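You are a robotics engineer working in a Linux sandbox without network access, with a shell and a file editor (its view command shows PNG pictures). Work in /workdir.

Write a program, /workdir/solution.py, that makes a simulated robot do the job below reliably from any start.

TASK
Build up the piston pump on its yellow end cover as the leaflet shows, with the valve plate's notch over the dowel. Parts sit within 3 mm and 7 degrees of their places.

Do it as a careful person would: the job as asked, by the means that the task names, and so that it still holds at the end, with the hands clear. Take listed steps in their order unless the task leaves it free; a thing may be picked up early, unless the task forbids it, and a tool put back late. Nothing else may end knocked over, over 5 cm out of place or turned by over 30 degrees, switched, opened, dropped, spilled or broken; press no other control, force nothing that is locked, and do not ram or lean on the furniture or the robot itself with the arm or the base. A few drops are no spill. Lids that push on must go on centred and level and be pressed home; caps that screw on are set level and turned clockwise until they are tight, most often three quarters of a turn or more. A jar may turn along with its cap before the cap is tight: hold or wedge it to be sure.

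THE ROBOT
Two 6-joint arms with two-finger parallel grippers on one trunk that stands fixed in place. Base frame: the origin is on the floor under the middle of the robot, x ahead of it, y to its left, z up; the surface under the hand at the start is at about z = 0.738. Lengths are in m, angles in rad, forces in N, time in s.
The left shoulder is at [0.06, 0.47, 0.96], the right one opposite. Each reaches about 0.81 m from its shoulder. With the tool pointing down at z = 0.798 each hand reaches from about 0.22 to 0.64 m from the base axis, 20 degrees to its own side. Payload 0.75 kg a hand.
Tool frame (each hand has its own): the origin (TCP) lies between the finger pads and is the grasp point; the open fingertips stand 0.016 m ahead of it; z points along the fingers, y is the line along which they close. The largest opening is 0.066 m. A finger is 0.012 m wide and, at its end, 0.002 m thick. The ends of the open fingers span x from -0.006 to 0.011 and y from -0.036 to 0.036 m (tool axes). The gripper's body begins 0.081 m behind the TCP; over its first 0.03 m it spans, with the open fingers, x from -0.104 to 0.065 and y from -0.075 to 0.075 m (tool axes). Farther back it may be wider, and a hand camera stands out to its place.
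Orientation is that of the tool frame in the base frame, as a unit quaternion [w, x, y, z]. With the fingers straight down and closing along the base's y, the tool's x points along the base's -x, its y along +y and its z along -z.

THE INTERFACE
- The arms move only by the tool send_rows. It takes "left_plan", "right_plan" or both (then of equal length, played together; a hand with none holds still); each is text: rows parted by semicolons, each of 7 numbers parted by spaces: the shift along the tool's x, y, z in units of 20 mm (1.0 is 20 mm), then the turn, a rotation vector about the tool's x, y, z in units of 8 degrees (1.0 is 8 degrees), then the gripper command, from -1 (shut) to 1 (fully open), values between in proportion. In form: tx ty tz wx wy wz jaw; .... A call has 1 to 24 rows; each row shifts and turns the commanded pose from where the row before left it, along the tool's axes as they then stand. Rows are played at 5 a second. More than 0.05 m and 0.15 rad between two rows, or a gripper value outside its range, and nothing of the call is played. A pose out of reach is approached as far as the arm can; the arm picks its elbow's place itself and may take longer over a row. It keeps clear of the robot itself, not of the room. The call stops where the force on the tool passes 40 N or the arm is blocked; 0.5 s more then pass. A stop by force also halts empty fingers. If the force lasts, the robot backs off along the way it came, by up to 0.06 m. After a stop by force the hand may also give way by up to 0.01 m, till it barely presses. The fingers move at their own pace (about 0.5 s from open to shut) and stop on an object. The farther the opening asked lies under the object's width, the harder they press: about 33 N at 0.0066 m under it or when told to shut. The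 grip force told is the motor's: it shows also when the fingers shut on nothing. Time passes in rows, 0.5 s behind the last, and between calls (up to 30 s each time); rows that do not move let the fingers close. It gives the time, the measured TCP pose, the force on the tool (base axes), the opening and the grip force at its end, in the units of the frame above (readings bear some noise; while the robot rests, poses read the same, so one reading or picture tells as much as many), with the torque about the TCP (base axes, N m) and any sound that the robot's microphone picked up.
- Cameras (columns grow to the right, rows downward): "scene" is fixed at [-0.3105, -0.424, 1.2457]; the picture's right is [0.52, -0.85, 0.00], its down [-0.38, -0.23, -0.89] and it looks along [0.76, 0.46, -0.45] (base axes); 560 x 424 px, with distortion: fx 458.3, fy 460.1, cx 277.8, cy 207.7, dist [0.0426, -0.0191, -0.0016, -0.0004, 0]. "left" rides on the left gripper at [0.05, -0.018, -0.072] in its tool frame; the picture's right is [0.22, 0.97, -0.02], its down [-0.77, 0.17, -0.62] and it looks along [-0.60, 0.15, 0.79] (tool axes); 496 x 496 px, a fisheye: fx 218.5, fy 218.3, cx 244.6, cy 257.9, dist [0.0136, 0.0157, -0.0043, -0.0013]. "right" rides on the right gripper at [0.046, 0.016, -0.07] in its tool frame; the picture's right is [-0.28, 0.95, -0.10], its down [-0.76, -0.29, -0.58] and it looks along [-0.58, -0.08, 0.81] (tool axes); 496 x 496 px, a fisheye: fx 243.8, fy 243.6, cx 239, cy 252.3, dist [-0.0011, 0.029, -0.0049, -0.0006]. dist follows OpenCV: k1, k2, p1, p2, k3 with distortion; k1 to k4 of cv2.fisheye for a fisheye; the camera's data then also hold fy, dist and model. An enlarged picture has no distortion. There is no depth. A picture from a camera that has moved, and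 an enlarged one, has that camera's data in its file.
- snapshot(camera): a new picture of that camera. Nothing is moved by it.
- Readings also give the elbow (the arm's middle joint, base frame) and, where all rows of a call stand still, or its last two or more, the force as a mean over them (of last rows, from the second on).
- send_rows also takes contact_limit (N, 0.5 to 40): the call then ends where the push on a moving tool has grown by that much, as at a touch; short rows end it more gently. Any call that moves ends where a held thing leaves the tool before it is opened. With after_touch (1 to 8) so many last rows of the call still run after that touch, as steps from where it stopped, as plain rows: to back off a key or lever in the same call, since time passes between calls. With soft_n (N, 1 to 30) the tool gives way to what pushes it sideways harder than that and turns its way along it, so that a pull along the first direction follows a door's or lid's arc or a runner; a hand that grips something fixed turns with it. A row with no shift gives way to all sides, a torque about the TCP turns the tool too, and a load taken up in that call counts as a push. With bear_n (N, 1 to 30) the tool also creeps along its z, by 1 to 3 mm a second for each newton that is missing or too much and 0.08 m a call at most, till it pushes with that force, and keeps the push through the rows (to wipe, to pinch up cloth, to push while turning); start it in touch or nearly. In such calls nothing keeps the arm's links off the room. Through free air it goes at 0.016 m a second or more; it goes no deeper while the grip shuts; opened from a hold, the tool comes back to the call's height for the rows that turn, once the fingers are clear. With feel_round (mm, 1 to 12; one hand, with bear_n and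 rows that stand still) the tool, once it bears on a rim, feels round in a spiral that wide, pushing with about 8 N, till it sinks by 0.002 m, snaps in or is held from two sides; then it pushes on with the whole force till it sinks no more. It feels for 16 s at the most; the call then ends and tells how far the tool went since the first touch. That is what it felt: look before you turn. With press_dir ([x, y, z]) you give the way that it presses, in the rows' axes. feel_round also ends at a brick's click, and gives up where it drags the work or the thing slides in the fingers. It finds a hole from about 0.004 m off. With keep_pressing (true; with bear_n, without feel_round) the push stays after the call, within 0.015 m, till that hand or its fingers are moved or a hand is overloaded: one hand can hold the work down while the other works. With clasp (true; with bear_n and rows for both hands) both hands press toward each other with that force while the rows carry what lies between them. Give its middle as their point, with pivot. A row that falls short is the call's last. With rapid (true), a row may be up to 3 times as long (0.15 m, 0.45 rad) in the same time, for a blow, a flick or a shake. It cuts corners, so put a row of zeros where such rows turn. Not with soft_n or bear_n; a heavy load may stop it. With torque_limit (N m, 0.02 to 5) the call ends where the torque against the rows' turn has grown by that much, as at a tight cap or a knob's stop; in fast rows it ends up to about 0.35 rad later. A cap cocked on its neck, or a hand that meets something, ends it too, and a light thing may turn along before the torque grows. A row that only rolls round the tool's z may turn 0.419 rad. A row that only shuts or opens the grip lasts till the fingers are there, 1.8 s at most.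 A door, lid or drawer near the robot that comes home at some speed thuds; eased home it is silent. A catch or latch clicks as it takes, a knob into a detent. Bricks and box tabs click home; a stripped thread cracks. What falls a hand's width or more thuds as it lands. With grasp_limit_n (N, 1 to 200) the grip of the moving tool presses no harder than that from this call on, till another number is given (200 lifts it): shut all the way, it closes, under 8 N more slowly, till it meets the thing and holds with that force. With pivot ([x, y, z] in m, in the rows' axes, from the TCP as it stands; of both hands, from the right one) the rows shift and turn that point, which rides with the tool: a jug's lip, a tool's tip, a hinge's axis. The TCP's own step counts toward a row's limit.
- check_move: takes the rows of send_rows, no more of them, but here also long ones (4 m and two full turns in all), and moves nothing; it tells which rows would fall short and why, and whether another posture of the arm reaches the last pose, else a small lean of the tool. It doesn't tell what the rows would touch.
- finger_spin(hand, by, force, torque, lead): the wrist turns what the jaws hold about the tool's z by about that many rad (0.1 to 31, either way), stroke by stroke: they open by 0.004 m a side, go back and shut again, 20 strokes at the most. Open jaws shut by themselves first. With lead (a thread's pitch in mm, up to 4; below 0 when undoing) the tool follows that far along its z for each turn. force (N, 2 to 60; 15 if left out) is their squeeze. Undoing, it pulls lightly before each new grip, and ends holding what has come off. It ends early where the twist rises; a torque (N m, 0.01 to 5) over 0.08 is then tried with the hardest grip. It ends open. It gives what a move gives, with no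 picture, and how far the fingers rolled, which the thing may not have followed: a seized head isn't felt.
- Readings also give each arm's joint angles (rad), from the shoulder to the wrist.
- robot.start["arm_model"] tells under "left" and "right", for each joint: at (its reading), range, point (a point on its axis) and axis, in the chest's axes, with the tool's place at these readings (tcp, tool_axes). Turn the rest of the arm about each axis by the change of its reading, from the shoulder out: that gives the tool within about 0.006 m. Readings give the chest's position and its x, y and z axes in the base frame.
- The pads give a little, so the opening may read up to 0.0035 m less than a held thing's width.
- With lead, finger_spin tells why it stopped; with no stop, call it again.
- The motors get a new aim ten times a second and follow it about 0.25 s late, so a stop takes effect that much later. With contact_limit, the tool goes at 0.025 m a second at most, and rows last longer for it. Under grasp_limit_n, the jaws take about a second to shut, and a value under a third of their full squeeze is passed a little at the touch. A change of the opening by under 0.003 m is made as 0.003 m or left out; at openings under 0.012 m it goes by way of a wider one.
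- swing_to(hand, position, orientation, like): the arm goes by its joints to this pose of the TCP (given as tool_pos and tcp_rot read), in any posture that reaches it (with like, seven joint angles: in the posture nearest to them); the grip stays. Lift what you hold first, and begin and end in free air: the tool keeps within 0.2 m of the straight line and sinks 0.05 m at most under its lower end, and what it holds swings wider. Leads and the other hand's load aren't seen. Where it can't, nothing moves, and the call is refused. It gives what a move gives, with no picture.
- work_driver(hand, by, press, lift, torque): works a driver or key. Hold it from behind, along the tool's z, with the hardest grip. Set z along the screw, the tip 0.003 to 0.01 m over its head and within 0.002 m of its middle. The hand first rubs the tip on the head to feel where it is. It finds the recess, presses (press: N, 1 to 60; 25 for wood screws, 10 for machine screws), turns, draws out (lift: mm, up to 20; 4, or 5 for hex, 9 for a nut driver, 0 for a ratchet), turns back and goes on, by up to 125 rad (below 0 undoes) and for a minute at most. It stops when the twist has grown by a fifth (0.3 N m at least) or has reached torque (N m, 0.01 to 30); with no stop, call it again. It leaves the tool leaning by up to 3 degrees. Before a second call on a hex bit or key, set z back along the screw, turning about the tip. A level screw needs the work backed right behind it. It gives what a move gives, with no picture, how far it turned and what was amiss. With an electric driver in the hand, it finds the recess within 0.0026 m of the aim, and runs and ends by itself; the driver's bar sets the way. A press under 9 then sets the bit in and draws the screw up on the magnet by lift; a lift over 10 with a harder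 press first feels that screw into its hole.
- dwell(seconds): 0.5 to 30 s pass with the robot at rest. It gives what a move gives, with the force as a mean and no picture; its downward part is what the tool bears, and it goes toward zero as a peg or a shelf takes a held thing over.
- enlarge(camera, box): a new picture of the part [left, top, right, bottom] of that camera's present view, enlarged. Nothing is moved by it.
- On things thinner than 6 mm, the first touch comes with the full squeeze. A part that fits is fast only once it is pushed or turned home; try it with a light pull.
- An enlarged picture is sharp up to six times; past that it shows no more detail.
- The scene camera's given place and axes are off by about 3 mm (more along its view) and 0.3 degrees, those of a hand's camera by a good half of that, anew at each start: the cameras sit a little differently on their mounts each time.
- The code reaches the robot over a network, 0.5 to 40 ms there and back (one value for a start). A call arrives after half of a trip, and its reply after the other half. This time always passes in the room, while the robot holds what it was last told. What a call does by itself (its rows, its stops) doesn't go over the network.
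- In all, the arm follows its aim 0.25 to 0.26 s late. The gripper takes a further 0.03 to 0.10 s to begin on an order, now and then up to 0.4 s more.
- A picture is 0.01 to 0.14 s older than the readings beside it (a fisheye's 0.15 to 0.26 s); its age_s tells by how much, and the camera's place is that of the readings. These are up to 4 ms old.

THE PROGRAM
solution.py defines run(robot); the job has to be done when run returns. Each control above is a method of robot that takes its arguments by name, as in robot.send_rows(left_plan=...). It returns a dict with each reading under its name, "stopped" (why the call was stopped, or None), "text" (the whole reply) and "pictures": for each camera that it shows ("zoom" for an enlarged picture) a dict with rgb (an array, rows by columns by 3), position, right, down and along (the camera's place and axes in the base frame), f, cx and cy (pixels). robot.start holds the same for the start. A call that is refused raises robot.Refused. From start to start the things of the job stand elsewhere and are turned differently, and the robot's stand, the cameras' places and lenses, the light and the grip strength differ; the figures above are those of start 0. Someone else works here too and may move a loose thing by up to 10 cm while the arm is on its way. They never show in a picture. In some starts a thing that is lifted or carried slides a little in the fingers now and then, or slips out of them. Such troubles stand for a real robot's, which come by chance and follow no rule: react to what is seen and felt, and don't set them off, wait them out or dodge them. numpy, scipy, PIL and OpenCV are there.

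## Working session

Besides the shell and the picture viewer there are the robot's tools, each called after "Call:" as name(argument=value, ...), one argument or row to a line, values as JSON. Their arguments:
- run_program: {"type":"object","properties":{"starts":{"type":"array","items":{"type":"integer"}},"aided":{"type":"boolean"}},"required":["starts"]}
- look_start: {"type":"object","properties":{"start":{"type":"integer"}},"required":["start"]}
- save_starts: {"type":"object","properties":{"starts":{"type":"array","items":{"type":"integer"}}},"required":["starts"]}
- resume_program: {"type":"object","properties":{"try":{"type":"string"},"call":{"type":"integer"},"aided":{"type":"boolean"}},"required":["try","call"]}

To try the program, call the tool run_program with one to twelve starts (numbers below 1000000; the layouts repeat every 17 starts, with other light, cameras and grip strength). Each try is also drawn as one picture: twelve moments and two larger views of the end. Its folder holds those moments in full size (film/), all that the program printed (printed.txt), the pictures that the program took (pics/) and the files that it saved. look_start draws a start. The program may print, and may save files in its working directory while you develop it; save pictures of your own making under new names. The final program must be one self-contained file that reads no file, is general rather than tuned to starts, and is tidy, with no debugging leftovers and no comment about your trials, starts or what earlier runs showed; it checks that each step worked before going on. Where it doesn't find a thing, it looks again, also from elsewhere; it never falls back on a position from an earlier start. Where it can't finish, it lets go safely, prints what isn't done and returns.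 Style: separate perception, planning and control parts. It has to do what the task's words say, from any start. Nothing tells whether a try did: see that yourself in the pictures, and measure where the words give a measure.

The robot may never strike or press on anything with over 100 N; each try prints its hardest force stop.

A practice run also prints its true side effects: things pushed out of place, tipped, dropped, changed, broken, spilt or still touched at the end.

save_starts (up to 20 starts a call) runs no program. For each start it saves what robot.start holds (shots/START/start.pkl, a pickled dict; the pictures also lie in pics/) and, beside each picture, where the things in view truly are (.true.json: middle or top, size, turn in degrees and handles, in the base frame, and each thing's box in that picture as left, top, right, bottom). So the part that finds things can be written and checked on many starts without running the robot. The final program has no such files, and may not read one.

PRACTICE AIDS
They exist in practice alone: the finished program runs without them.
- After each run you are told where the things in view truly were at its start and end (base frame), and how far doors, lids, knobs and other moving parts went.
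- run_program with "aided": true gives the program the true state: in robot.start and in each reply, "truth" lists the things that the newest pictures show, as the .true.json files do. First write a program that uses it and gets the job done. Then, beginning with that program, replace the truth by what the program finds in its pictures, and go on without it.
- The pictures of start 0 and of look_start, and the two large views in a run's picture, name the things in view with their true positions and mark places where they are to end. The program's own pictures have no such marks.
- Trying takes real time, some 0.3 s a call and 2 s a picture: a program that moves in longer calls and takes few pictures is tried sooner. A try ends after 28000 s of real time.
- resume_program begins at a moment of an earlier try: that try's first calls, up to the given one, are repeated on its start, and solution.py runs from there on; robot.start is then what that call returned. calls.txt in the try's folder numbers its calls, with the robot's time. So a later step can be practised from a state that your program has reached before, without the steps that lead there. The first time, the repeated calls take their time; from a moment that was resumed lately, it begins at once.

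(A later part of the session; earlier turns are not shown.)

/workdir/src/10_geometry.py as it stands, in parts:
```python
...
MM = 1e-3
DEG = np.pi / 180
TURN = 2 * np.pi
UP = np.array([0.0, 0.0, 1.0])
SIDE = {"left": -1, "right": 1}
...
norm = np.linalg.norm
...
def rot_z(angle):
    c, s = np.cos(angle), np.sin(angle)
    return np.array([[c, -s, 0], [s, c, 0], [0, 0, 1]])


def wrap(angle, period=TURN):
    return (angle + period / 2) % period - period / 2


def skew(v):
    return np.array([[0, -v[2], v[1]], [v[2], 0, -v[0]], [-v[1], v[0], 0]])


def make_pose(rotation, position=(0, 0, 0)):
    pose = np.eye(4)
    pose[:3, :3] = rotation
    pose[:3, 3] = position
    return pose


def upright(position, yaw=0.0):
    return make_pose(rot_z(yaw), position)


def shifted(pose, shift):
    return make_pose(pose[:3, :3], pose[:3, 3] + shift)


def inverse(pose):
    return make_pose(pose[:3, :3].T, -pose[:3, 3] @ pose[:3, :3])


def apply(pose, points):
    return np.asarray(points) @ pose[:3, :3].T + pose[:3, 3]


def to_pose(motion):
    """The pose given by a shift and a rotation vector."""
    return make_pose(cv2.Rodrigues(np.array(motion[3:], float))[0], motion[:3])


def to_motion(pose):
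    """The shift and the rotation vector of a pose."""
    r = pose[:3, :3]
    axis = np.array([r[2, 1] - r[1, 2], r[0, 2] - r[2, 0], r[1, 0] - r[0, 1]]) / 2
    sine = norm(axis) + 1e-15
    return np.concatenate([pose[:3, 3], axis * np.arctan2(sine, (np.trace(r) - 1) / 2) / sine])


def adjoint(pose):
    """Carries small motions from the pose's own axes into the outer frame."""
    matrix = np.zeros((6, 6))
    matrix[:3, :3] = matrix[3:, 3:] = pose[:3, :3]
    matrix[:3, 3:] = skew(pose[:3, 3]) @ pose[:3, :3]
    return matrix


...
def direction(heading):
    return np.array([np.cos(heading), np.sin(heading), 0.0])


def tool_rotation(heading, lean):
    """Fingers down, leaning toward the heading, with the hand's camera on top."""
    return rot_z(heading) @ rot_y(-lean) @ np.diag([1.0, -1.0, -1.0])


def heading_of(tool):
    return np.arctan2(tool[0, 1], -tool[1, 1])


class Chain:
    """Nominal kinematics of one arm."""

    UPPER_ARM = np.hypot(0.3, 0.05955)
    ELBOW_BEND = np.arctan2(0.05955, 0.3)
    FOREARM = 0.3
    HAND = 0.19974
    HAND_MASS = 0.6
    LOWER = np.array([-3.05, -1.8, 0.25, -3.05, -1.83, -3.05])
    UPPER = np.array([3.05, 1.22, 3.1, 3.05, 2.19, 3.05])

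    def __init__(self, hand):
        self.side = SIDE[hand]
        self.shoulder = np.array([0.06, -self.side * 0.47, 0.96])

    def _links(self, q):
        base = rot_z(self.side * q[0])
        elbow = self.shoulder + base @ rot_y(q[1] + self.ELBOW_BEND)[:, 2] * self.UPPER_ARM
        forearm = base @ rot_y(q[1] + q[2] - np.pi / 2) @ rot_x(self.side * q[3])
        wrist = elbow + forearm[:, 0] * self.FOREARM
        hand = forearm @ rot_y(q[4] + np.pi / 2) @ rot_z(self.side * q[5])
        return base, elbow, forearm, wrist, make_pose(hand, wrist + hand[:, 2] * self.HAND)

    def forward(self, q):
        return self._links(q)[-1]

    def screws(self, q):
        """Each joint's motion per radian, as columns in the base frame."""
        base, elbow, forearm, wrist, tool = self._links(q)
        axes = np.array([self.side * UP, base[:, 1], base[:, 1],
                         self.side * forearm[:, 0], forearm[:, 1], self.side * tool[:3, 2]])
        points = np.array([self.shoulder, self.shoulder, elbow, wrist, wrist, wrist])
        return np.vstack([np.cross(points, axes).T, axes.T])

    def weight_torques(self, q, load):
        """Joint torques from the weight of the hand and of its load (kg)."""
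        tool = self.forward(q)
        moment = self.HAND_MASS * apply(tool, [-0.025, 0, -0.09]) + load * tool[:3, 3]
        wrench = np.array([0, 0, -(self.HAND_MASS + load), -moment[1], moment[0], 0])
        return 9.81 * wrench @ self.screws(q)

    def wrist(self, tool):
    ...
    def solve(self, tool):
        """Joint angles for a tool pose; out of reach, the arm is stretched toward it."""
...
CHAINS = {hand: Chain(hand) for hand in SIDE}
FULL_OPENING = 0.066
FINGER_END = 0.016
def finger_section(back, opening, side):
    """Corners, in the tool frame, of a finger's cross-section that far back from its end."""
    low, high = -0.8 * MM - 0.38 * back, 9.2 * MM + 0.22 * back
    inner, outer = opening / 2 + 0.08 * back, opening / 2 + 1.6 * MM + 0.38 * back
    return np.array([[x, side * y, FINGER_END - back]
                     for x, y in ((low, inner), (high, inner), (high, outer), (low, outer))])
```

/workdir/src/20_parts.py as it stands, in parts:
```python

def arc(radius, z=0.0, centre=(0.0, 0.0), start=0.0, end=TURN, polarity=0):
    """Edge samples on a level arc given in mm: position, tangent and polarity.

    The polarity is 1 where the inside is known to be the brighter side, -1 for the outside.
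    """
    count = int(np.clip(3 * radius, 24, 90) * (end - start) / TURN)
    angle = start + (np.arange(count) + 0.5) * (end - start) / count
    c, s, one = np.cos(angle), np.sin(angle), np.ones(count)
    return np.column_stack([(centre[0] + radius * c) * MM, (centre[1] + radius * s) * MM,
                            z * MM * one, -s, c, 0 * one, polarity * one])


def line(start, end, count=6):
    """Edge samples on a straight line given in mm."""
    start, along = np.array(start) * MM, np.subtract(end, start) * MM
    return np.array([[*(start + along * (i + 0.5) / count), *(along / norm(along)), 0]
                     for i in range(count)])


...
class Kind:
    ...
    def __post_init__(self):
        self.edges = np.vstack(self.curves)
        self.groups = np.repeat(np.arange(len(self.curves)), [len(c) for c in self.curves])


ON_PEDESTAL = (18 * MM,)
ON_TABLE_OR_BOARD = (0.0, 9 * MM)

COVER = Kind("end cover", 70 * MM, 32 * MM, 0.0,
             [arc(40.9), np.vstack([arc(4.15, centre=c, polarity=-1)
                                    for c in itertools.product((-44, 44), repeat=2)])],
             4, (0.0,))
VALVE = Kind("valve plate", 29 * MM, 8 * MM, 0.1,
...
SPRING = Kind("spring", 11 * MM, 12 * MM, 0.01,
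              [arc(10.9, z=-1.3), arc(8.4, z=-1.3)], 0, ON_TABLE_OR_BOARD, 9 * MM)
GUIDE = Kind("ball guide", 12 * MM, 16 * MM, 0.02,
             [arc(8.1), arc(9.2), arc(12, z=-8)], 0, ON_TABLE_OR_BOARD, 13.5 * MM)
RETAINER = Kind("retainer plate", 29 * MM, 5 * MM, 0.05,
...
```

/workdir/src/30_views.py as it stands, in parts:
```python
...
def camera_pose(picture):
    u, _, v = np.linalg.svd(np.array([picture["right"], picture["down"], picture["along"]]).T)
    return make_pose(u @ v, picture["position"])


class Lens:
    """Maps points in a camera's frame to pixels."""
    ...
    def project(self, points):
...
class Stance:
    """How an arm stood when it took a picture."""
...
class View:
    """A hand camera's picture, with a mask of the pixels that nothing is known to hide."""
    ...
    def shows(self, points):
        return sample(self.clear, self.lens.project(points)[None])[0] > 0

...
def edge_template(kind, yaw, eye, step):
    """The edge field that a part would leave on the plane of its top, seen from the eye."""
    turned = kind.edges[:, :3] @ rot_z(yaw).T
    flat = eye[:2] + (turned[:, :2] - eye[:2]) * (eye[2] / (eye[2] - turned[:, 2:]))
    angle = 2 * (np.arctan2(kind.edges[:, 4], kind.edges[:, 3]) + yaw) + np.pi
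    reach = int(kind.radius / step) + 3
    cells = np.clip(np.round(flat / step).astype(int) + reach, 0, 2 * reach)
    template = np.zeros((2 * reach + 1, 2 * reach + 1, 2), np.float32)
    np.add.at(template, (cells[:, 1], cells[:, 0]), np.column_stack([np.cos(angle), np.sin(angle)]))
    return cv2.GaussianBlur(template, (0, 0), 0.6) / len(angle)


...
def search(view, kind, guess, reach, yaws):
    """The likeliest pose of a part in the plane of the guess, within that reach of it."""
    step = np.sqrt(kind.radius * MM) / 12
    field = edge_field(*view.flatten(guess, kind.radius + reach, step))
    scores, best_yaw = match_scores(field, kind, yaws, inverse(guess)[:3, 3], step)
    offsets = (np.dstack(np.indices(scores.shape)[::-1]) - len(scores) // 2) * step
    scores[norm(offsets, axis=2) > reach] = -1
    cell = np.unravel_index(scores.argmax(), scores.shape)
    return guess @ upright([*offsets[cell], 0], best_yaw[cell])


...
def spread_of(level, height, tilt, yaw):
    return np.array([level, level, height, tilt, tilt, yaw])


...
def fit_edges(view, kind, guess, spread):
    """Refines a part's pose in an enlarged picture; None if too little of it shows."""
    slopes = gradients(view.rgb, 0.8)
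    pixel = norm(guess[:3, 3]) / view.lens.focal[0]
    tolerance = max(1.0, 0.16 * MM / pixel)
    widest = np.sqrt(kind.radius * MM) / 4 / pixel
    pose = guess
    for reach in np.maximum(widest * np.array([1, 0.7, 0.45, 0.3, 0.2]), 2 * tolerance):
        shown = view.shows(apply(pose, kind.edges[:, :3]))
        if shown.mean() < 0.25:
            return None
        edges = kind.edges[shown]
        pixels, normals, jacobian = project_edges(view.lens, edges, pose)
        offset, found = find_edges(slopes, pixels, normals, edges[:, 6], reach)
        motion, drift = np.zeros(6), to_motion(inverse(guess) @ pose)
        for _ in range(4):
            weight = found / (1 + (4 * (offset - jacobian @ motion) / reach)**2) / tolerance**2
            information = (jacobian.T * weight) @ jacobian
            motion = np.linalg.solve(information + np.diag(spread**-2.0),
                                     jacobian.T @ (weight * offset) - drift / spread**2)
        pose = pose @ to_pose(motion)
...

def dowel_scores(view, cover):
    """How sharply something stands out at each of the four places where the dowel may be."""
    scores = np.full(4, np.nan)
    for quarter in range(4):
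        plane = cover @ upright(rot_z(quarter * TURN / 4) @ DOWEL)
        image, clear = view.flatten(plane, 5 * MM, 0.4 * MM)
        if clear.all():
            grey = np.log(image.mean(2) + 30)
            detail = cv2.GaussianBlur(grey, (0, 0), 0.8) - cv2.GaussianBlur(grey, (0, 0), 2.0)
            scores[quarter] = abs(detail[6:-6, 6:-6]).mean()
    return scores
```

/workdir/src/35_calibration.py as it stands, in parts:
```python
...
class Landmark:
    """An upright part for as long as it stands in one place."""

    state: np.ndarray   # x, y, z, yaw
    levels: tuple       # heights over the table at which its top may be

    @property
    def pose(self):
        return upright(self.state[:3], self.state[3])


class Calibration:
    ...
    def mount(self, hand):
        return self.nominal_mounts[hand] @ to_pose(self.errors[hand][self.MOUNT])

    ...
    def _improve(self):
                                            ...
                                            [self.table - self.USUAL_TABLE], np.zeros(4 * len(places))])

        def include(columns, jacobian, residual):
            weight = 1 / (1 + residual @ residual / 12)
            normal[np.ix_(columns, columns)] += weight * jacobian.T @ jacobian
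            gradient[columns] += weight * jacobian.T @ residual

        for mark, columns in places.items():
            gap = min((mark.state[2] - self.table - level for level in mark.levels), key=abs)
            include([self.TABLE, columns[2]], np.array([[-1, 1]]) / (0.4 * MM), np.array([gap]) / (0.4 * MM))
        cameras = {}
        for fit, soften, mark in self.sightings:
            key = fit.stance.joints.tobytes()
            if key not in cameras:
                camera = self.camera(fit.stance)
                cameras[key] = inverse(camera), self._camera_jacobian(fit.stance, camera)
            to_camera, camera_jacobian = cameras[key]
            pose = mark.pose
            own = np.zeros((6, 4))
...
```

View /workdir/v/a.png

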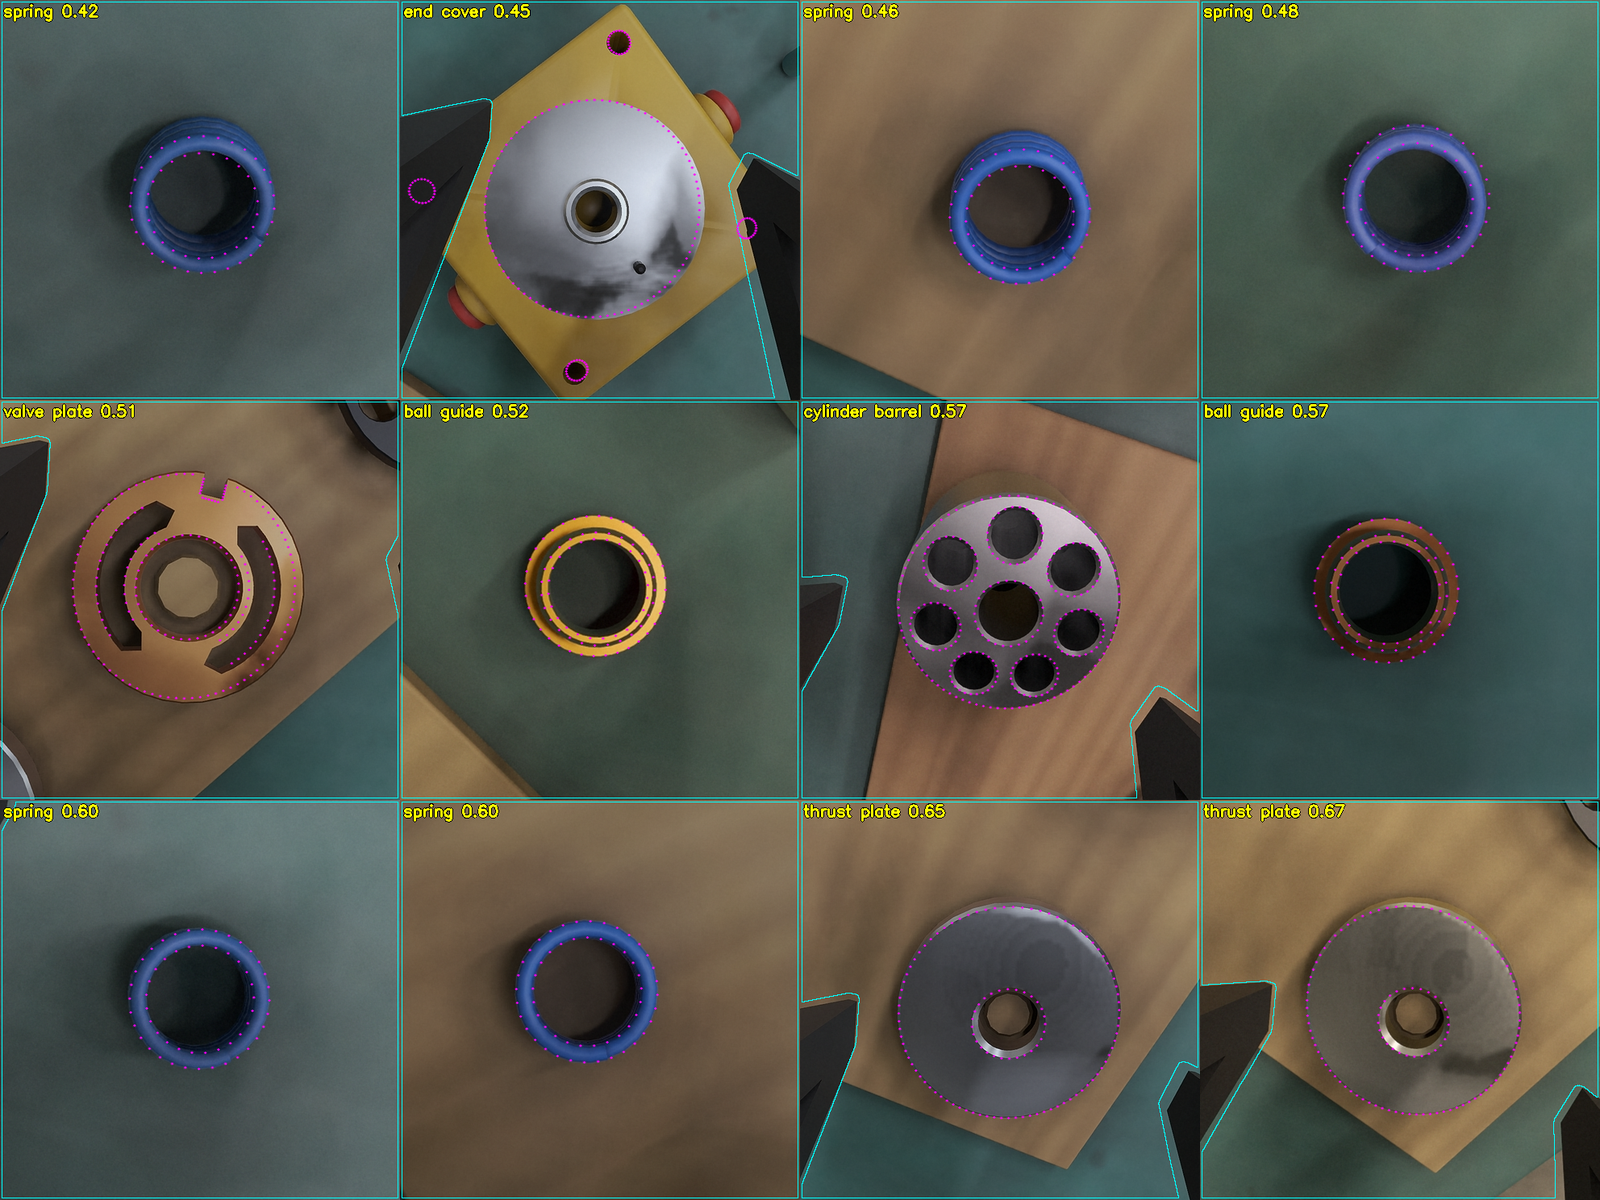

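```bash
cd /workdir/src && python3 - <<'E'
import re
def sub(f,a,b,n=1):
    s=open(f).read();assert a in s,(f,a);open(f,'w').write(s.replace(a,b) if n==0 else s.replace(a,b,n))
sub('20_parts.py','''def arc(radius, z=0.0, centre=(0.0, 0.0), start=0.0, end=TURN, polarity=0):
    """Edge samples on a level arc given in mm: position, tangent and polarity.

    The polarity is 1 where the inside is known to be the brighter side, -1 for the outside.
    """''','''def arc(radius, z=0.0, centre=(0.0, 0.0), start=0.0, end=TURN, polarity=0, wall=0.0):
    """Edge samples on a level arc given in mm: position, tangent, polarity and wall.

    The polarity is 1 where the inside is known to be the brighter side, -1 for the outside.
    A wall of that depth under the arc faces outward, or inward if negative; where the camera
    sees it, the outline runs along its foot.
    """''')
sub('20_parts.py','0 * one, polarity * one])','0 * one, polarity * one, wall * MM * one])')
sub('20_parts.py','*(along / norm(along)), 0]','*(along / norm(along)), 0, 0]')
sub('20_parts.py','np.clip(3 * radius, 24, 90)','np.clip(5 * radius, 30, 90)')
sub('20_parts.py','[arc(10.9, z=-1.3), arc(8.4, z=-1.3)], 0,','[arc(10.9, z=-1.3, wall=9.4), arc(8.4, z=-1.3, wall=-9.4)],\n              0,')
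sub('20_parts.py','arc(12, z=-8)]','arc(12, z=-8, wall=8)]')
sub('20_parts.py','''[len(c) for c in self.curves])
''','''[len(c) for c in self.curves])

    def edges_from(self, eye):
        """The edge samples as they show from a point in the part's frame."""
        edges = self.edges.copy()
        outward = np.cross(edges[:, 3:6], UP)
        facing = ((eye - edges[:, :3]) * outward).sum(1) * edges[:, 7] > 0
        edges[facing, 2] -= abs(edges[facing, 7])
        return edges
''')
sub('30_views.py','''    turned = kind.edges[:, :3] @ rot_z(yaw).T''','''    turned = kind.edges_from(eye @ rot_z(yaw))[:, :3] @ rot_z(yaw).T''')
sub('30_views.py','''    step = np.sqrt(kind.radius * MM) / 12
''','''    step = kind.radius / 28
''')
sub('30_views.py','''    widest = np.sqrt(kind.radius * MM) / 4 / pixel
    pose = guess
    for reach in np.maximum(widest * np.array([1, 0.7, 0.45, 0.3, 0.2]), 2 * tolerance):
        shown = view.shows(apply(pose, kind.edges[:, :3]))
        if shown.mean() < 0.25:
            return None
        edges = kind.edges[shown]
''','''    widest = max((0.3 * MM + kind.radius / 18) / pixel, 2 * tolerance)
    pose = guess
    for reach in np.geomspace(widest, 2 * tolerance, 7):
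        edges = kind.edges_from(inverse(pose)[:3, 3])
        shown = view.shows(apply(pose, edges[:, :3]))
        if shown.mean() < 0.25:
            return None
        edges = edges[shown]
''')
sub('30_views.py','''def dowel_scores(''','''def locate(view, kind, guess, reach, yaws, lifts=(0.0,), tilt=0.5 * DEG):
    """The best fit of a part near a guess, tried at each of the lifts above it, or None."""
    spread = spread_of(3 * MM, 5 * MM, tilt, 0.1)
    fits = [fit_edges(view, kind, search(view, kind, guess @ upright(lift * UP), reach, yaws), spread)
            for lift in lifts]
    return max(filter(None, fits), key=lambda fit: fit.quality, default=None)


def dowel_scores(''')
sub('35_calibration.py','''    levels: tuple       # heights over the table at which its top may be''','''    level: float = None   # height of its top over the table, where that is known''')
sub('35_calibration.py','''            gap = min((mark.state[2] - self.table - level for level in mark.levels), key=abs)
            include([self.TABLE, columns[2]], np.array([[-1, 1]]) / (0.4 * MM), np.array([gap]) / (0.4 * MM))
''','''            if mark.level is not None:
                gap = mark.state[2:3] - self.table - mark.level
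                include([self.TABLE, columns[2]], np.array([[-1, 1]]) / (0.4 * MM), gap / (0.4 * MM))
''')
sub('10_geometry.py','''        """Joint torques from the weight of the hand and of its load (kg)."""
        tool = self.forward(q)
        moment = self.HAND_MASS * apply(tool, [-0.025, 0, -0.09]) + load * tool[:3, 3]
        wrench = np.array([0, 0, -(self.HAND_MASS + load), -moment[1], moment[0], 0])
        return 9.81 * wrench @ self.screws(q)
''','''        """Joint torques from the weight of the arm and of its load (kg)."""
        base, elbow, forearm, wrist, tool = self._links(q)
        mass = self.WRIST_MASS + self.HAND_MASS + load
        at_wrist = (self.HAND_MASS * (apply(tool, [-0.025, 0, -0.09]) - wrist)
                    + load * (tool[:3, 3] - wrist))
        at_elbow = at_wrist + mass * (wrist - elbow)
        at_shoulder = at_elbow + (mass + self.ELBOW_MASS) * (elbow - self.shoulder)
        moments = np.array([at_shoulder, at_shoulder, at_elbow, at_wrist, at_wrist, at_wrist])
        axes = self._axes(base, forearm, tool)
        return 9.81 * (axes[:, 1] * moments[:, 0] - axes[:, 0] * moments[:, 1])
''')
sub('10_geometry.py','''        axes = np.array([self.side * UP, base[:, 1], base[:, 1],
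                         self.side * forearm[:, 0], forearm[:, 1], self.side * tool[:3, 2]])
''','''        axes = self._axes(base, forearm, tool)
''')
sub('10_geometry.py','''    def forward(self, q):''','''    def _axes(self, base, forearm, tool):
        return np.array([self.side * UP, base[:, 1], base[:, 1],
                         self.side * forearm[:, 0], forearm[:, 1], self.side * tool[:3, 2]])

    def forward(self, q):''')
sub('10_geometry.py','''    HAND_MASS = 0.6
''','''    ELBOW_MASS, WRIST_MASS, HAND_MASS = 0.85, 0.55, 0.6
''')
E
cat > 50_planning.py <<'E'


# ------------------------------------------------------------------------------------------------
# Planning
# ------------------------------------------------------------------------------------------------

@dataclass
class Solid:
    """A prism hanging down from its pose: a rectangle of the half sizes, grown by the radius."""

    pose: np.ndarray
    height: float
    radius: float = 0.0
    half: tuple = (0.0, 0.0)

    def distances(self, points):
        local = (points - self.pose[:3, 3]) @ self.pose[:3, :3]
        x, y = abs(local[:, 0]) - self.half[0], abs(local[:, 1]) - self.half[1]
        aside = corner_distance(x, y) - self.radius
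        return corner_distance(aside, abs(local[:, 2] + self.height / 2) - self.height / 2)


def corner_distance(a, b):
    return np.hypot(np.maximum(a, 0), np.maximum(b, 0)) + np.minimum(np.maximum(a, b), 0)


def box_points(x, y, z, spacing=12):
    """Points on the faces of a box whose limits are given in mm."""
    limits = np.array([x, y, z])
    ticks = [np.linspace(low, high, int((high - low) / spacing) + 2) for low, high in limits]
    points = np.array(list(itertools.product(*ticks)))
    return points[((points == limits[:, 0]) | (points == limits[:, 1])).any(1)] * MM


GRIPPER_BODY = np.vstack([box_points((-30, 30), (-75, 75), (-100, -70), 15),
                          box_points((-113, -57), (-23, 23), (-125, -95)),
                          box_points((40, 68), (-35, 35), (-92, -68), 20)])


def hand_points(opening):
    """Points on the surface of the hand, in the tool frame."""
    backs = np.array([0, 2, 4, 7, 10, 14, 18, 24, 30, 38, 46, 56, 66, 76]) * MM
    sections = np.array([finger_section(back, opening, side) for back in backs for side in (-1, 1)])
    between = [share * sections + (1 - share) * sections[:, [1, 0, 3, 2]] for share in (1, 2 / 3)]
    return np.vstack([np.reshape(between, (-1, 3)), GRIPPER_BODY])


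def part_points(kind, pose):
    rim = arc(kind.radius / MM)[::3, :3]
    return apply(pose, np.vstack([rim - depth * UP for depth in np.linspace(0, kind.height, 4)]))


def clearance(tool, points, solids):
    """The room left round points of the tool frame; less of it counts far from the fingertips."""
    placed = apply(tool, points)
    doubt = 0.03 * norm(points - FINGER_END * UP, axis=1)
    return min((solid.distances(placed) - doubt).min() for solid in solids)


def near(solids, position, distance=0.2):
    return [solid for solid in solids if solid.distances(position[None])[0] < distance]


def shortfall(margin, comfortable):
    """A cost that grows as a margin shrinks, and is endless once the margin is used up."""
    margin = np.asarray(margin) / comfortable
    return np.inf if margin.min() < 0 else float((np.maximum(1 - margin, 0)**2).sum())


def grip_pose(top, depth, heading, lean):
    """The tool pose whose fingers end on an upright part's axis, that deep under its top."""
    rotation = tool_rotation(heading, lean)
    corners = finger_section(0.0, 0.0, 1)[:2] @ rotation.T
    share = np.clip(0.5 - 0.7 * lean, 0.1, 0.9)
    pad = (1 - share) * corners[0] + share * corners[1]
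    return make_pose(rotation, top - [pad[0], pad[1], corners[:, 2].min() + depth])


@dataclass
class Station:
    """A place where the fingers close or open on a part, and what they need there."""

    top: np.ndarray       # the middle of the part's top
    depth: float
    opening: float
    rise: float           # the hand comes and goes straight over this height
    solids: list


@dataclass
class Plan:
    hand: str
    lean: float
    pick_heading: float
    place_heading: float
    cost: float


class Planner:
    """Chooses grips and paths."""

    LOWER = np.array([-2.6, -1.7, 0.5, -2.6, 0.25, -2.97])
    UPPER = np.array([2.6, 1.18, 2.95, 2.6, 2.12, 2.97])
    COMFORT = np.array([0.2, 0.1, 0.35, 0.5, 0.25, 0.12])
    SPINS = np.arange(5, 360, 10) * DEG
    LEANS = np.array([0, 10, 20, 27, 33, 39, 44, 49]) * DEG
    LONGEST_SPAN = 0.597

    def __init__(self, calibration):
        self.calibration = calibration

    def strain(self, hand, tool):
        joints = self.calibration.joints(hand, tool)
        return shortfall(np.minimum(joints - self.LOWER, self.UPPER - joints), self.COMFORT)

    def station_cost(self, hand, station, heading, lean):
        tool = grip_pose(station.top, station.depth, heading, lean)
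        cost = self.strain(hand, shifted(tool, station.rise * UP))
        if np.isfinite(cost):
            cost += self.strain(hand, tool)
        if np.isfinite(cost):
            room = clearance(tool, hand_points(station.opening), station.solids)
            cost += 3 * shortfall(room + 1.5 * MM, 9 * MM)
        return cost

    def plans(self, pick, place, hands=tuple(SIDE), turn=0.0, symmetry=0, liked_lean=30 * DEG):
        """Ways to take a part from one station to another, best first.

        With a symmetry, the part has to turn by that angle or by one that comes to the same.
        """
        found = []
        for hand, lean in itertools.product(hands, self.LEANS):
            chain = CHAINS[hand]
            ends = [(self.station_cost(hand, place, chain.bearing(place.top) + spin, lean), spin)
                    for spin in self.SPINS]
            starts = {}
            for end_cost, end_spin in ends:
                if not np.isfinite(end_cost):
                    continue
                heading = chain.bearing(place.top) + end_spin
                spins = self.SPINS if not symmetry else (
                    heading - turn - chain.bearing(pick.top) + np.arange(symmetry) * TURN / symmetry) % TURN
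                for spin in spins:
                    start = chain.bearing(pick.top) + spin
                    if spin not in starts:
                        starts[spin] = self.station_cost(hand, pick, start, lean)
                    cost = (starts[spin] + end_cost + 0.15 * abs(spin - end_spin)
                            + 0.1 * abs(wrap(end_spin)) + 5 * (lean - liked_lean)**2)
                    if np.isfinite(cost):
                        found.append(Plan(hand, lean, start, heading, cost))
        for plan in sorted(found, key=lambda plan: plan.cost)[:60]:
            start = grip_pose(pick.top + pick.rise * UP, pick.depth, plan.pick_heading, plan.lean)
            end = grip_pose(place.top + place.rise * UP, place.depth, plan.place_heading, plan.lean)
            if all(np.isfinite(self.strain(plan.hand, tool)) for tool in self.sweep(plan.hand, start, end)):
                yield plan

    def viewpoint(self, hand, eye, solids, spin=0.35, lean=35 * DEG):
        """A tool pose that puts the camera at the eye, as near that spin and lean as may be."""
        offset = self.calibration.mount(hand)[:3, 3]
        bearing, points = CHAINS[hand].bearing(eye), hand_points(FULL_OPENING)
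        options = itertools.product(np.arange(0, 0.2, 0.02), [spin % TURN, *self.SPINS], [lean, *self.LEANS])
        for back, turn, slant in sorted(options, key=lambda o: 12 * o[0] + abs(o[1] - spin % TURN)
                                        + 2.5 * abs(o[2] - lean)):
            rotation = tool_rotation(bearing + turn, slant)
            tool = make_pose(rotation, eye - back * direction(bearing) - rotation @ offset)
            if self.strain(hand, tool) < 0.6 and clearance(tool, points, solids) > 0.02:
                return tool
        return None

    def within_reach(self, hand, tool):
        """The pose, drawn toward the shoulder as far as the arm's length calls for."""
        bearing, distance, height = CHAINS[hand].wrist(tool)
        excess = distance - np.sqrt(self.LONGEST_SPAN**2 - height**2)
        return shifted(tool, -max(excess, 0) * direction(bearing))

    @staticmethod
    def sweep(hand, start, end):
        """Poses that swing the wrist round the shoulder and keep what the hand holds upright."""
        chain = CHAINS[hand]
        ends, slants = [], []
        for tool in (start, end):
            wrist = chain.wrist(tool)
            roll = chain.side * chain.solve(tool)[5]
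            spin = np.pi - roll + wrap(heading_of(tool) - wrist[0] - np.pi + roll)
            ends.append(np.append(wrist, spin))
            slants.append(make_pose(rot_z(-heading_of(tool)) @ tool[:3, :3]))
        change, slant = ends[1] - ends[0], to_motion(inverse(slants[0]) @ slants[1])
        length = norm(change * [0.6, 1, 1, 0.25]) + 0.25 * norm(slant)
        poses = []
        for share in np.linspace(0, 1, int(length / 0.02) + 2):
            bearing, distance, height, spin = ends[0] + share * change
            rotation = rot_z(bearing + spin) @ (slants[0] @ to_pose(share * slant))[:3, :3]
            wrist = chain.shoulder + distance * direction(bearing) + height * UP
            poses.append(make_pose(rotation, wrist + chain.HAND * rotation[:, 2]))
        return poses

    def route(self, hand, start, end, points, solids):
        """Legs from start to end: up, across as low as is safe, and down."""
        best_room, legs = -np.inf, None
        for cruise in min(start[2, 3], end[2, 3]) + np.arange(0, 0.3, 0.015):
            first, last = (self.within_reach(hand, shifted(tool, (cruise - tool[2, 3]) * UP))
                           if cruise > tool[2, 3] + 3 * MM else tool for tool in (start, end))
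            across = self.sweep(hand, first, last)
            wanted = min(0.018, 0.005 + 0.002 * len(across))
            room = np.inf
            for tool in across:
                room = min(room, clearance(tool, points, solids))
                if room <= best_room:
                    break
            if room > best_room:
                best_room = room
                legs = [leg for leg in (straight(start, first), across, straight(last, end)) if leg]
            if room > wanted:
                break
        return legs


def straight(start, end):
    """Poses on the straight way between two poses; none if they are the same."""
    motion = to_motion(inverse(start) @ end)
    if norm(motion) < 1e-9:
        return []
    return [start @ to_pose(share * motion) for share in np.linspace(0, 1, int(norm(motion[:3]) / 0.01) + 2)]
E
cat > 60_control.py <<'E'


# ------------------------------------------------------------------------------------------------
# Control
# ------------------------------------------------------------------------------------------------

class Stopped(Exception):
    """The robot ended a move early."""


def read_tool(reply, hand):
    w, *axis = np.array(reply[hand + "_tcp_rot"]) / norm(reply[hand + "_tcp_rot"])
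    cross = skew(axis)
    return make_pose(np.eye(3) + 2 * w * cross + 2 * cross @ cross, reply[hand + "_tool_pos"])


class Slack:
    """Learns how far each joint's aim has to lead it: a drift, a sag under weight, and friction."""

    FRICTION = np.array([5.5, 12, 5, 3, 3, 3]) * 1e-3

    def __init__(self):
        self.terms = np.column_stack([np.zeros(6), np.zeros(6), self.FRICTION])
        self.covariance = np.array([np.diag([0.01, 0.004, 0.4 * f])**2 for f in self.FRICTION])

    def lead(self, torques, ways):
        return self.terms[:, 0] + self.terms[:, 1] * torques + self.terms[:, 2] * ways

    def learn(self, leads, torques, ways, travel):
        for joint, (terms, covariance) in enumerate(zip(self.terms, self.covariance)):
            covariance[0, 0] += 0.0003**2 + 0.004**2 * travel
            features = np.array([1, torques[joint], ways[joint]])
            surprise = leads[joint] - terms @ features
            if ways[joint]:
                gain = covariance @ features / (features @ covariance @ features
                                                + (0.3 * self.FRICTION[joint])**2)
                terms += gain * surprise
                covariance -= np.outer(gain, features @ covariance)
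                terms[2] = max(terms[2], 0.2 * self.FRICTION[joint])
            else:
                terms[0] += surprise - np.clip(surprise, -terms[2], terms[2])


class Arm:
    """Moves one arm to true poses, works its gripper and takes its pictures."""

    ROW_SHIFT, ROW_TURN = 0.04, 0.13
    LEAST_MOVE = np.array([3, 3, 3, 0.5, 0.5, 1]) * 1e-3
    PRECISION = spread_of(0.1 * MM, 0.7 * MM, 0.3 * DEG, 0.3 * DEG)

    def __init__(self, robot, hand, calibration):
        self.robot, self.hand, self.calibration = robot, hand, calibration
        self.chain = CHAINS[hand]
        self.slack = Slack()
        self.jaw = 1.0
        self.load = 0.0
        self.lens = Lens(robot.start["pictures"][hand])
        self._read(robot.start)
        self.aim = self.joints

    @property
    def stance(self):
        return Stance(self.hand, self.joints, self.load)

    @property
    def tool(self):
        return self.calibration.tool(self.stance)

    @property
    def camera(self):
        return self.calibration.camera(self.stance)

    def _read(self, reply):
        """Takes the joint angles that agree best with all of the rounded readings."""
        joints = np.delete(np.array(reply[self.hand + "_joint angles"], float), 2)
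        back = inverse(self.chain.forward(joints))
        weights = np.array([10, 10, 10, 1, 1, 1])
        rows = np.vstack([adjoint(back) @ self.chain.screws(joints) * weights[:, None], np.eye(6)])
        wanted = np.append(to_motion(back @ read_tool(reply, self.hand)) * weights, np.zeros(6))
        self.joints = joints + np.linalg.lstsq(rows, wanted, rcond=None)[0]
        self.opening = reply[self.hand + "_width"]

    def _send(self, aims, jaws=None):
        """Plays one row for each set of joint aims."""
        rows = []
        for aim, jaw in zip(aims, [self.jaw] * len(aims) if jaws is None else jaws):
            motion = to_motion(inverse(self.chain.forward(self.aim)) @ self.chain.forward(aim))
            rows.append(" ".join(f"{v:.6f}" for v in (*motion[:3] / 0.02, *motion[3:] / (8 * DEG), jaw)))
            self.aim, self.jaw = aim, jaw
        for first in range(0, len(rows), 24):
            reply = self.robot.send_rows(**{self.hand + "_plan": "; ".join(rows[first:first + 24])})
            self._read(reply)
            if reply["stopped"]:
                self.aim = self.joints
                raise Stopped(reply["stopped"])

    def _drive(self, path, ways, rest=0):
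        """Leads the joints along a path through free air and learns from where they end."""
        before = self.joints
        aims = [joints + self.slack.lead(self.chain.weight_torques(joints, self.load), way)
                for joints, way in zip(path, ways)]
        self._send(aims + aims[-1:] * rest)
        moved = abs(self.joints - before) > 0.3 * self.LEAST_MOVE + 0.0003
        self.slack.learn(self.aim - self.joints, self.chain.weight_torques(self.joints, self.load),
                         ways[-1] * moved, norm(self.joints - before))

    def _joints_for(self, tool):
        return self.calibration.joints(self.hand, tool, self.load)

    def follow(self, poses, speed=1.0, rest=0):
        """Moves through the poses, starting and ending gently."""
        steps = [to_motion(inverse(a) @ b) for a, b in zip(poses, poses[1:])]
        rows = np.cumsum([0] + [max(norm(s[:3]) / self.ROW_SHIFT, norm(s[3:]) / self.ROW_TURN)
                                for s in steps]) / speed
        count = int(rows[-1]) + 3
        pace = np.minimum(np.minimum(np.arange(count), np.arange(count)[::-1]) + 1, 3)
        marks = np.append(0, np.cumsum(pace)) * rows[-1] / pace.sum()
        knots = np.array([self._joints_for(tool) for tool in poses])
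        path = np.column_stack([np.interp(marks, rows, column) for column in knots.T])
        change = np.diff(path, axis=0)
        self._drive(path[1:], np.sign(change) * (abs(change) > 0.0007), rest)

    def step(self, goal, point):
        """One short move toward a pose.

        Joints with too little way to go to move smoothly stay where they are; the others make
        up for them so that the point (in the tool frame) still gets there.
        """
        change = self._joints_for(goal) - self.joints
        still = abs(change) < self.LEAST_MOVE
        still[3:] = False
        effect = (adjoint(upright(-apply(goal, point))) @ self.chain.screws(self.joints)
                  / self.PRECISION[:, None])
        change[~still] += np.linalg.lstsq(effect[:, ~still], effect[:, still] @ change[still], rcond=None)[0]
        change[still | (abs(change) < self.LEAST_MOVE[3])] = 0
        count = int(norm(self.miss(goal, point)) / (4 * MM) + norm(change) / 0.1) + 1
        self._drive([self.joints + change * (i + 1) / count for i in range(count)], [np.sign(change)] * count)

    def miss(self, goal, point):
        return apply(self.tool, point) - apply(goal, point)

    def align(self, goal, point, level=0.3 * MM, height=1.0 * MM, tries=6):
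        """Corrects until the point is that close to where the goal puts it."""
        for _ in range(tries):
            miss = self.miss(goal, point)
            turn = norm(to_motion(inverse(goal) @ self.tool)[3:])
            if norm(miss[:2]) < level and abs(miss[2]) < height and turn < 1.2 * DEG:
                return
            self.step(goal, point)

    def descend(self, goal, point, heights):
        """Comes down onto a pose by way of those heights over it."""
        for height in heights:
            if self.miss(goal, point)[2] > height + MM:
                self.step(shifted(goal, height * UP), point)

    def push(self, shift, row=1.5 * MM):
        """Shifts the aim without regard to the readings, so that the arm yields to what it touches."""
        change = self._joints_for(shifted(self.tool, shift)) - self._joints_for(self.tool)
        ways = np.sign(change) * (abs(change) > 0.0007)
        lead = self.slack.lead(self.chain.weight_torques(self.joints, self.load), ways)
        start = self.aim + ways * np.maximum(ways * (self.joints + lead - self.aim), 0)
        count = int(np.ceil(norm(shift) / row))
        self._send([start + change * (i + 1) / count for i in range(count)])

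    def settle(self):
        """Waits until the arm has stopped creeping."""
        for _ in range(4):
            before = self.tool
            self._send([self.aim])
            if norm(self.tool[:3, 3] - before[:3, 3]) < 0.35 * MM:
                return

    def set_opening(self, opening, rows=1):
        """Opens or closes the fingers over that many rows and waits for them."""
        jaw = float(np.clip(2 * opening / FULL_OPENING - 1, -1, 1))
        if abs(jaw - self.jaw) > 0.01:
            now = np.clip(2 * self.opening / FULL_OPENING - 1, -1, 1)
            jaws = [*np.linspace(now, jaw, rows + 1)[1:], jaw]
            self._send([self.aim] * len(jaws), jaws)

    def _view(self, picture):
        tool = camera_pose(picture) @ inverse(self.calibration.nominal_mounts[self.hand])
        stance = Stance(self.hand, self.chain.solve(tool), self.load)
        return View(picture, stance, self.calibration.mount(self.hand), self.opening)

    def snapshot(self):
        return self._view(self.robot.snapshot(camera=self.hand)["pictures"][self.hand])

    def zoom(self, centre, radius):
        """An enlarged view of a ball in the base frame; None if that is out of the picture."""
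        local = apply(inverse(self.camera), centre)
        if local[2] < np.cos(Lens.FIELD) * norm(local):
            return None
        half = np.clip(1.1 * self.lens.focal[0] * np.arctan(radius / norm(local)), self.lens.size / 12, 150)
        middle = np.clip(self.lens.project(local), half, self.lens.size - 1 - half)
        box = [int(round(v)) for v in (*(middle - half), *(middle + half))]
        return self._view(self.robot.enlarge(camera=self.hand, box=box)["pictures"]["zoom"])
E
cd /workdir; ls runs/004_start0/pics | head -20; head -12 runs/004_start0/calls.txt | cut -c1-150; df -h /workdir | tail -1; du -sh runs/004_start0/pics
```

```text
000_left.json
000_left.png
000_right.json
000_right.png
000_scene.json
000_scene.png
004_scene.json
004_scene.png
005_zoom.json
005_zoom.png
006_zoom.json
006_zoom.png
007_zoom.json
007_zoom.png
008_zoom.json
008_zoom.png
009_zoom.json
009_zoom.png
010_zoom.json
010_zoom.png
1 4.3 s send_rows
2 8.8 s send_rows
3 8.8 s snapshot
4 8.9 s enlarge
5 8.9 s enlarge
6 8.9 s enlarge
7 8.9 s enlarge
8 8.9 s enlarge
9 8.9 s enlarge
10 8.9 s enlarge
11 9.0 s enlarge
12 14.3 s send_rows
/dev/vda        252G  2.2G   79G   3% /
29M	runs/004_start0/pics
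```

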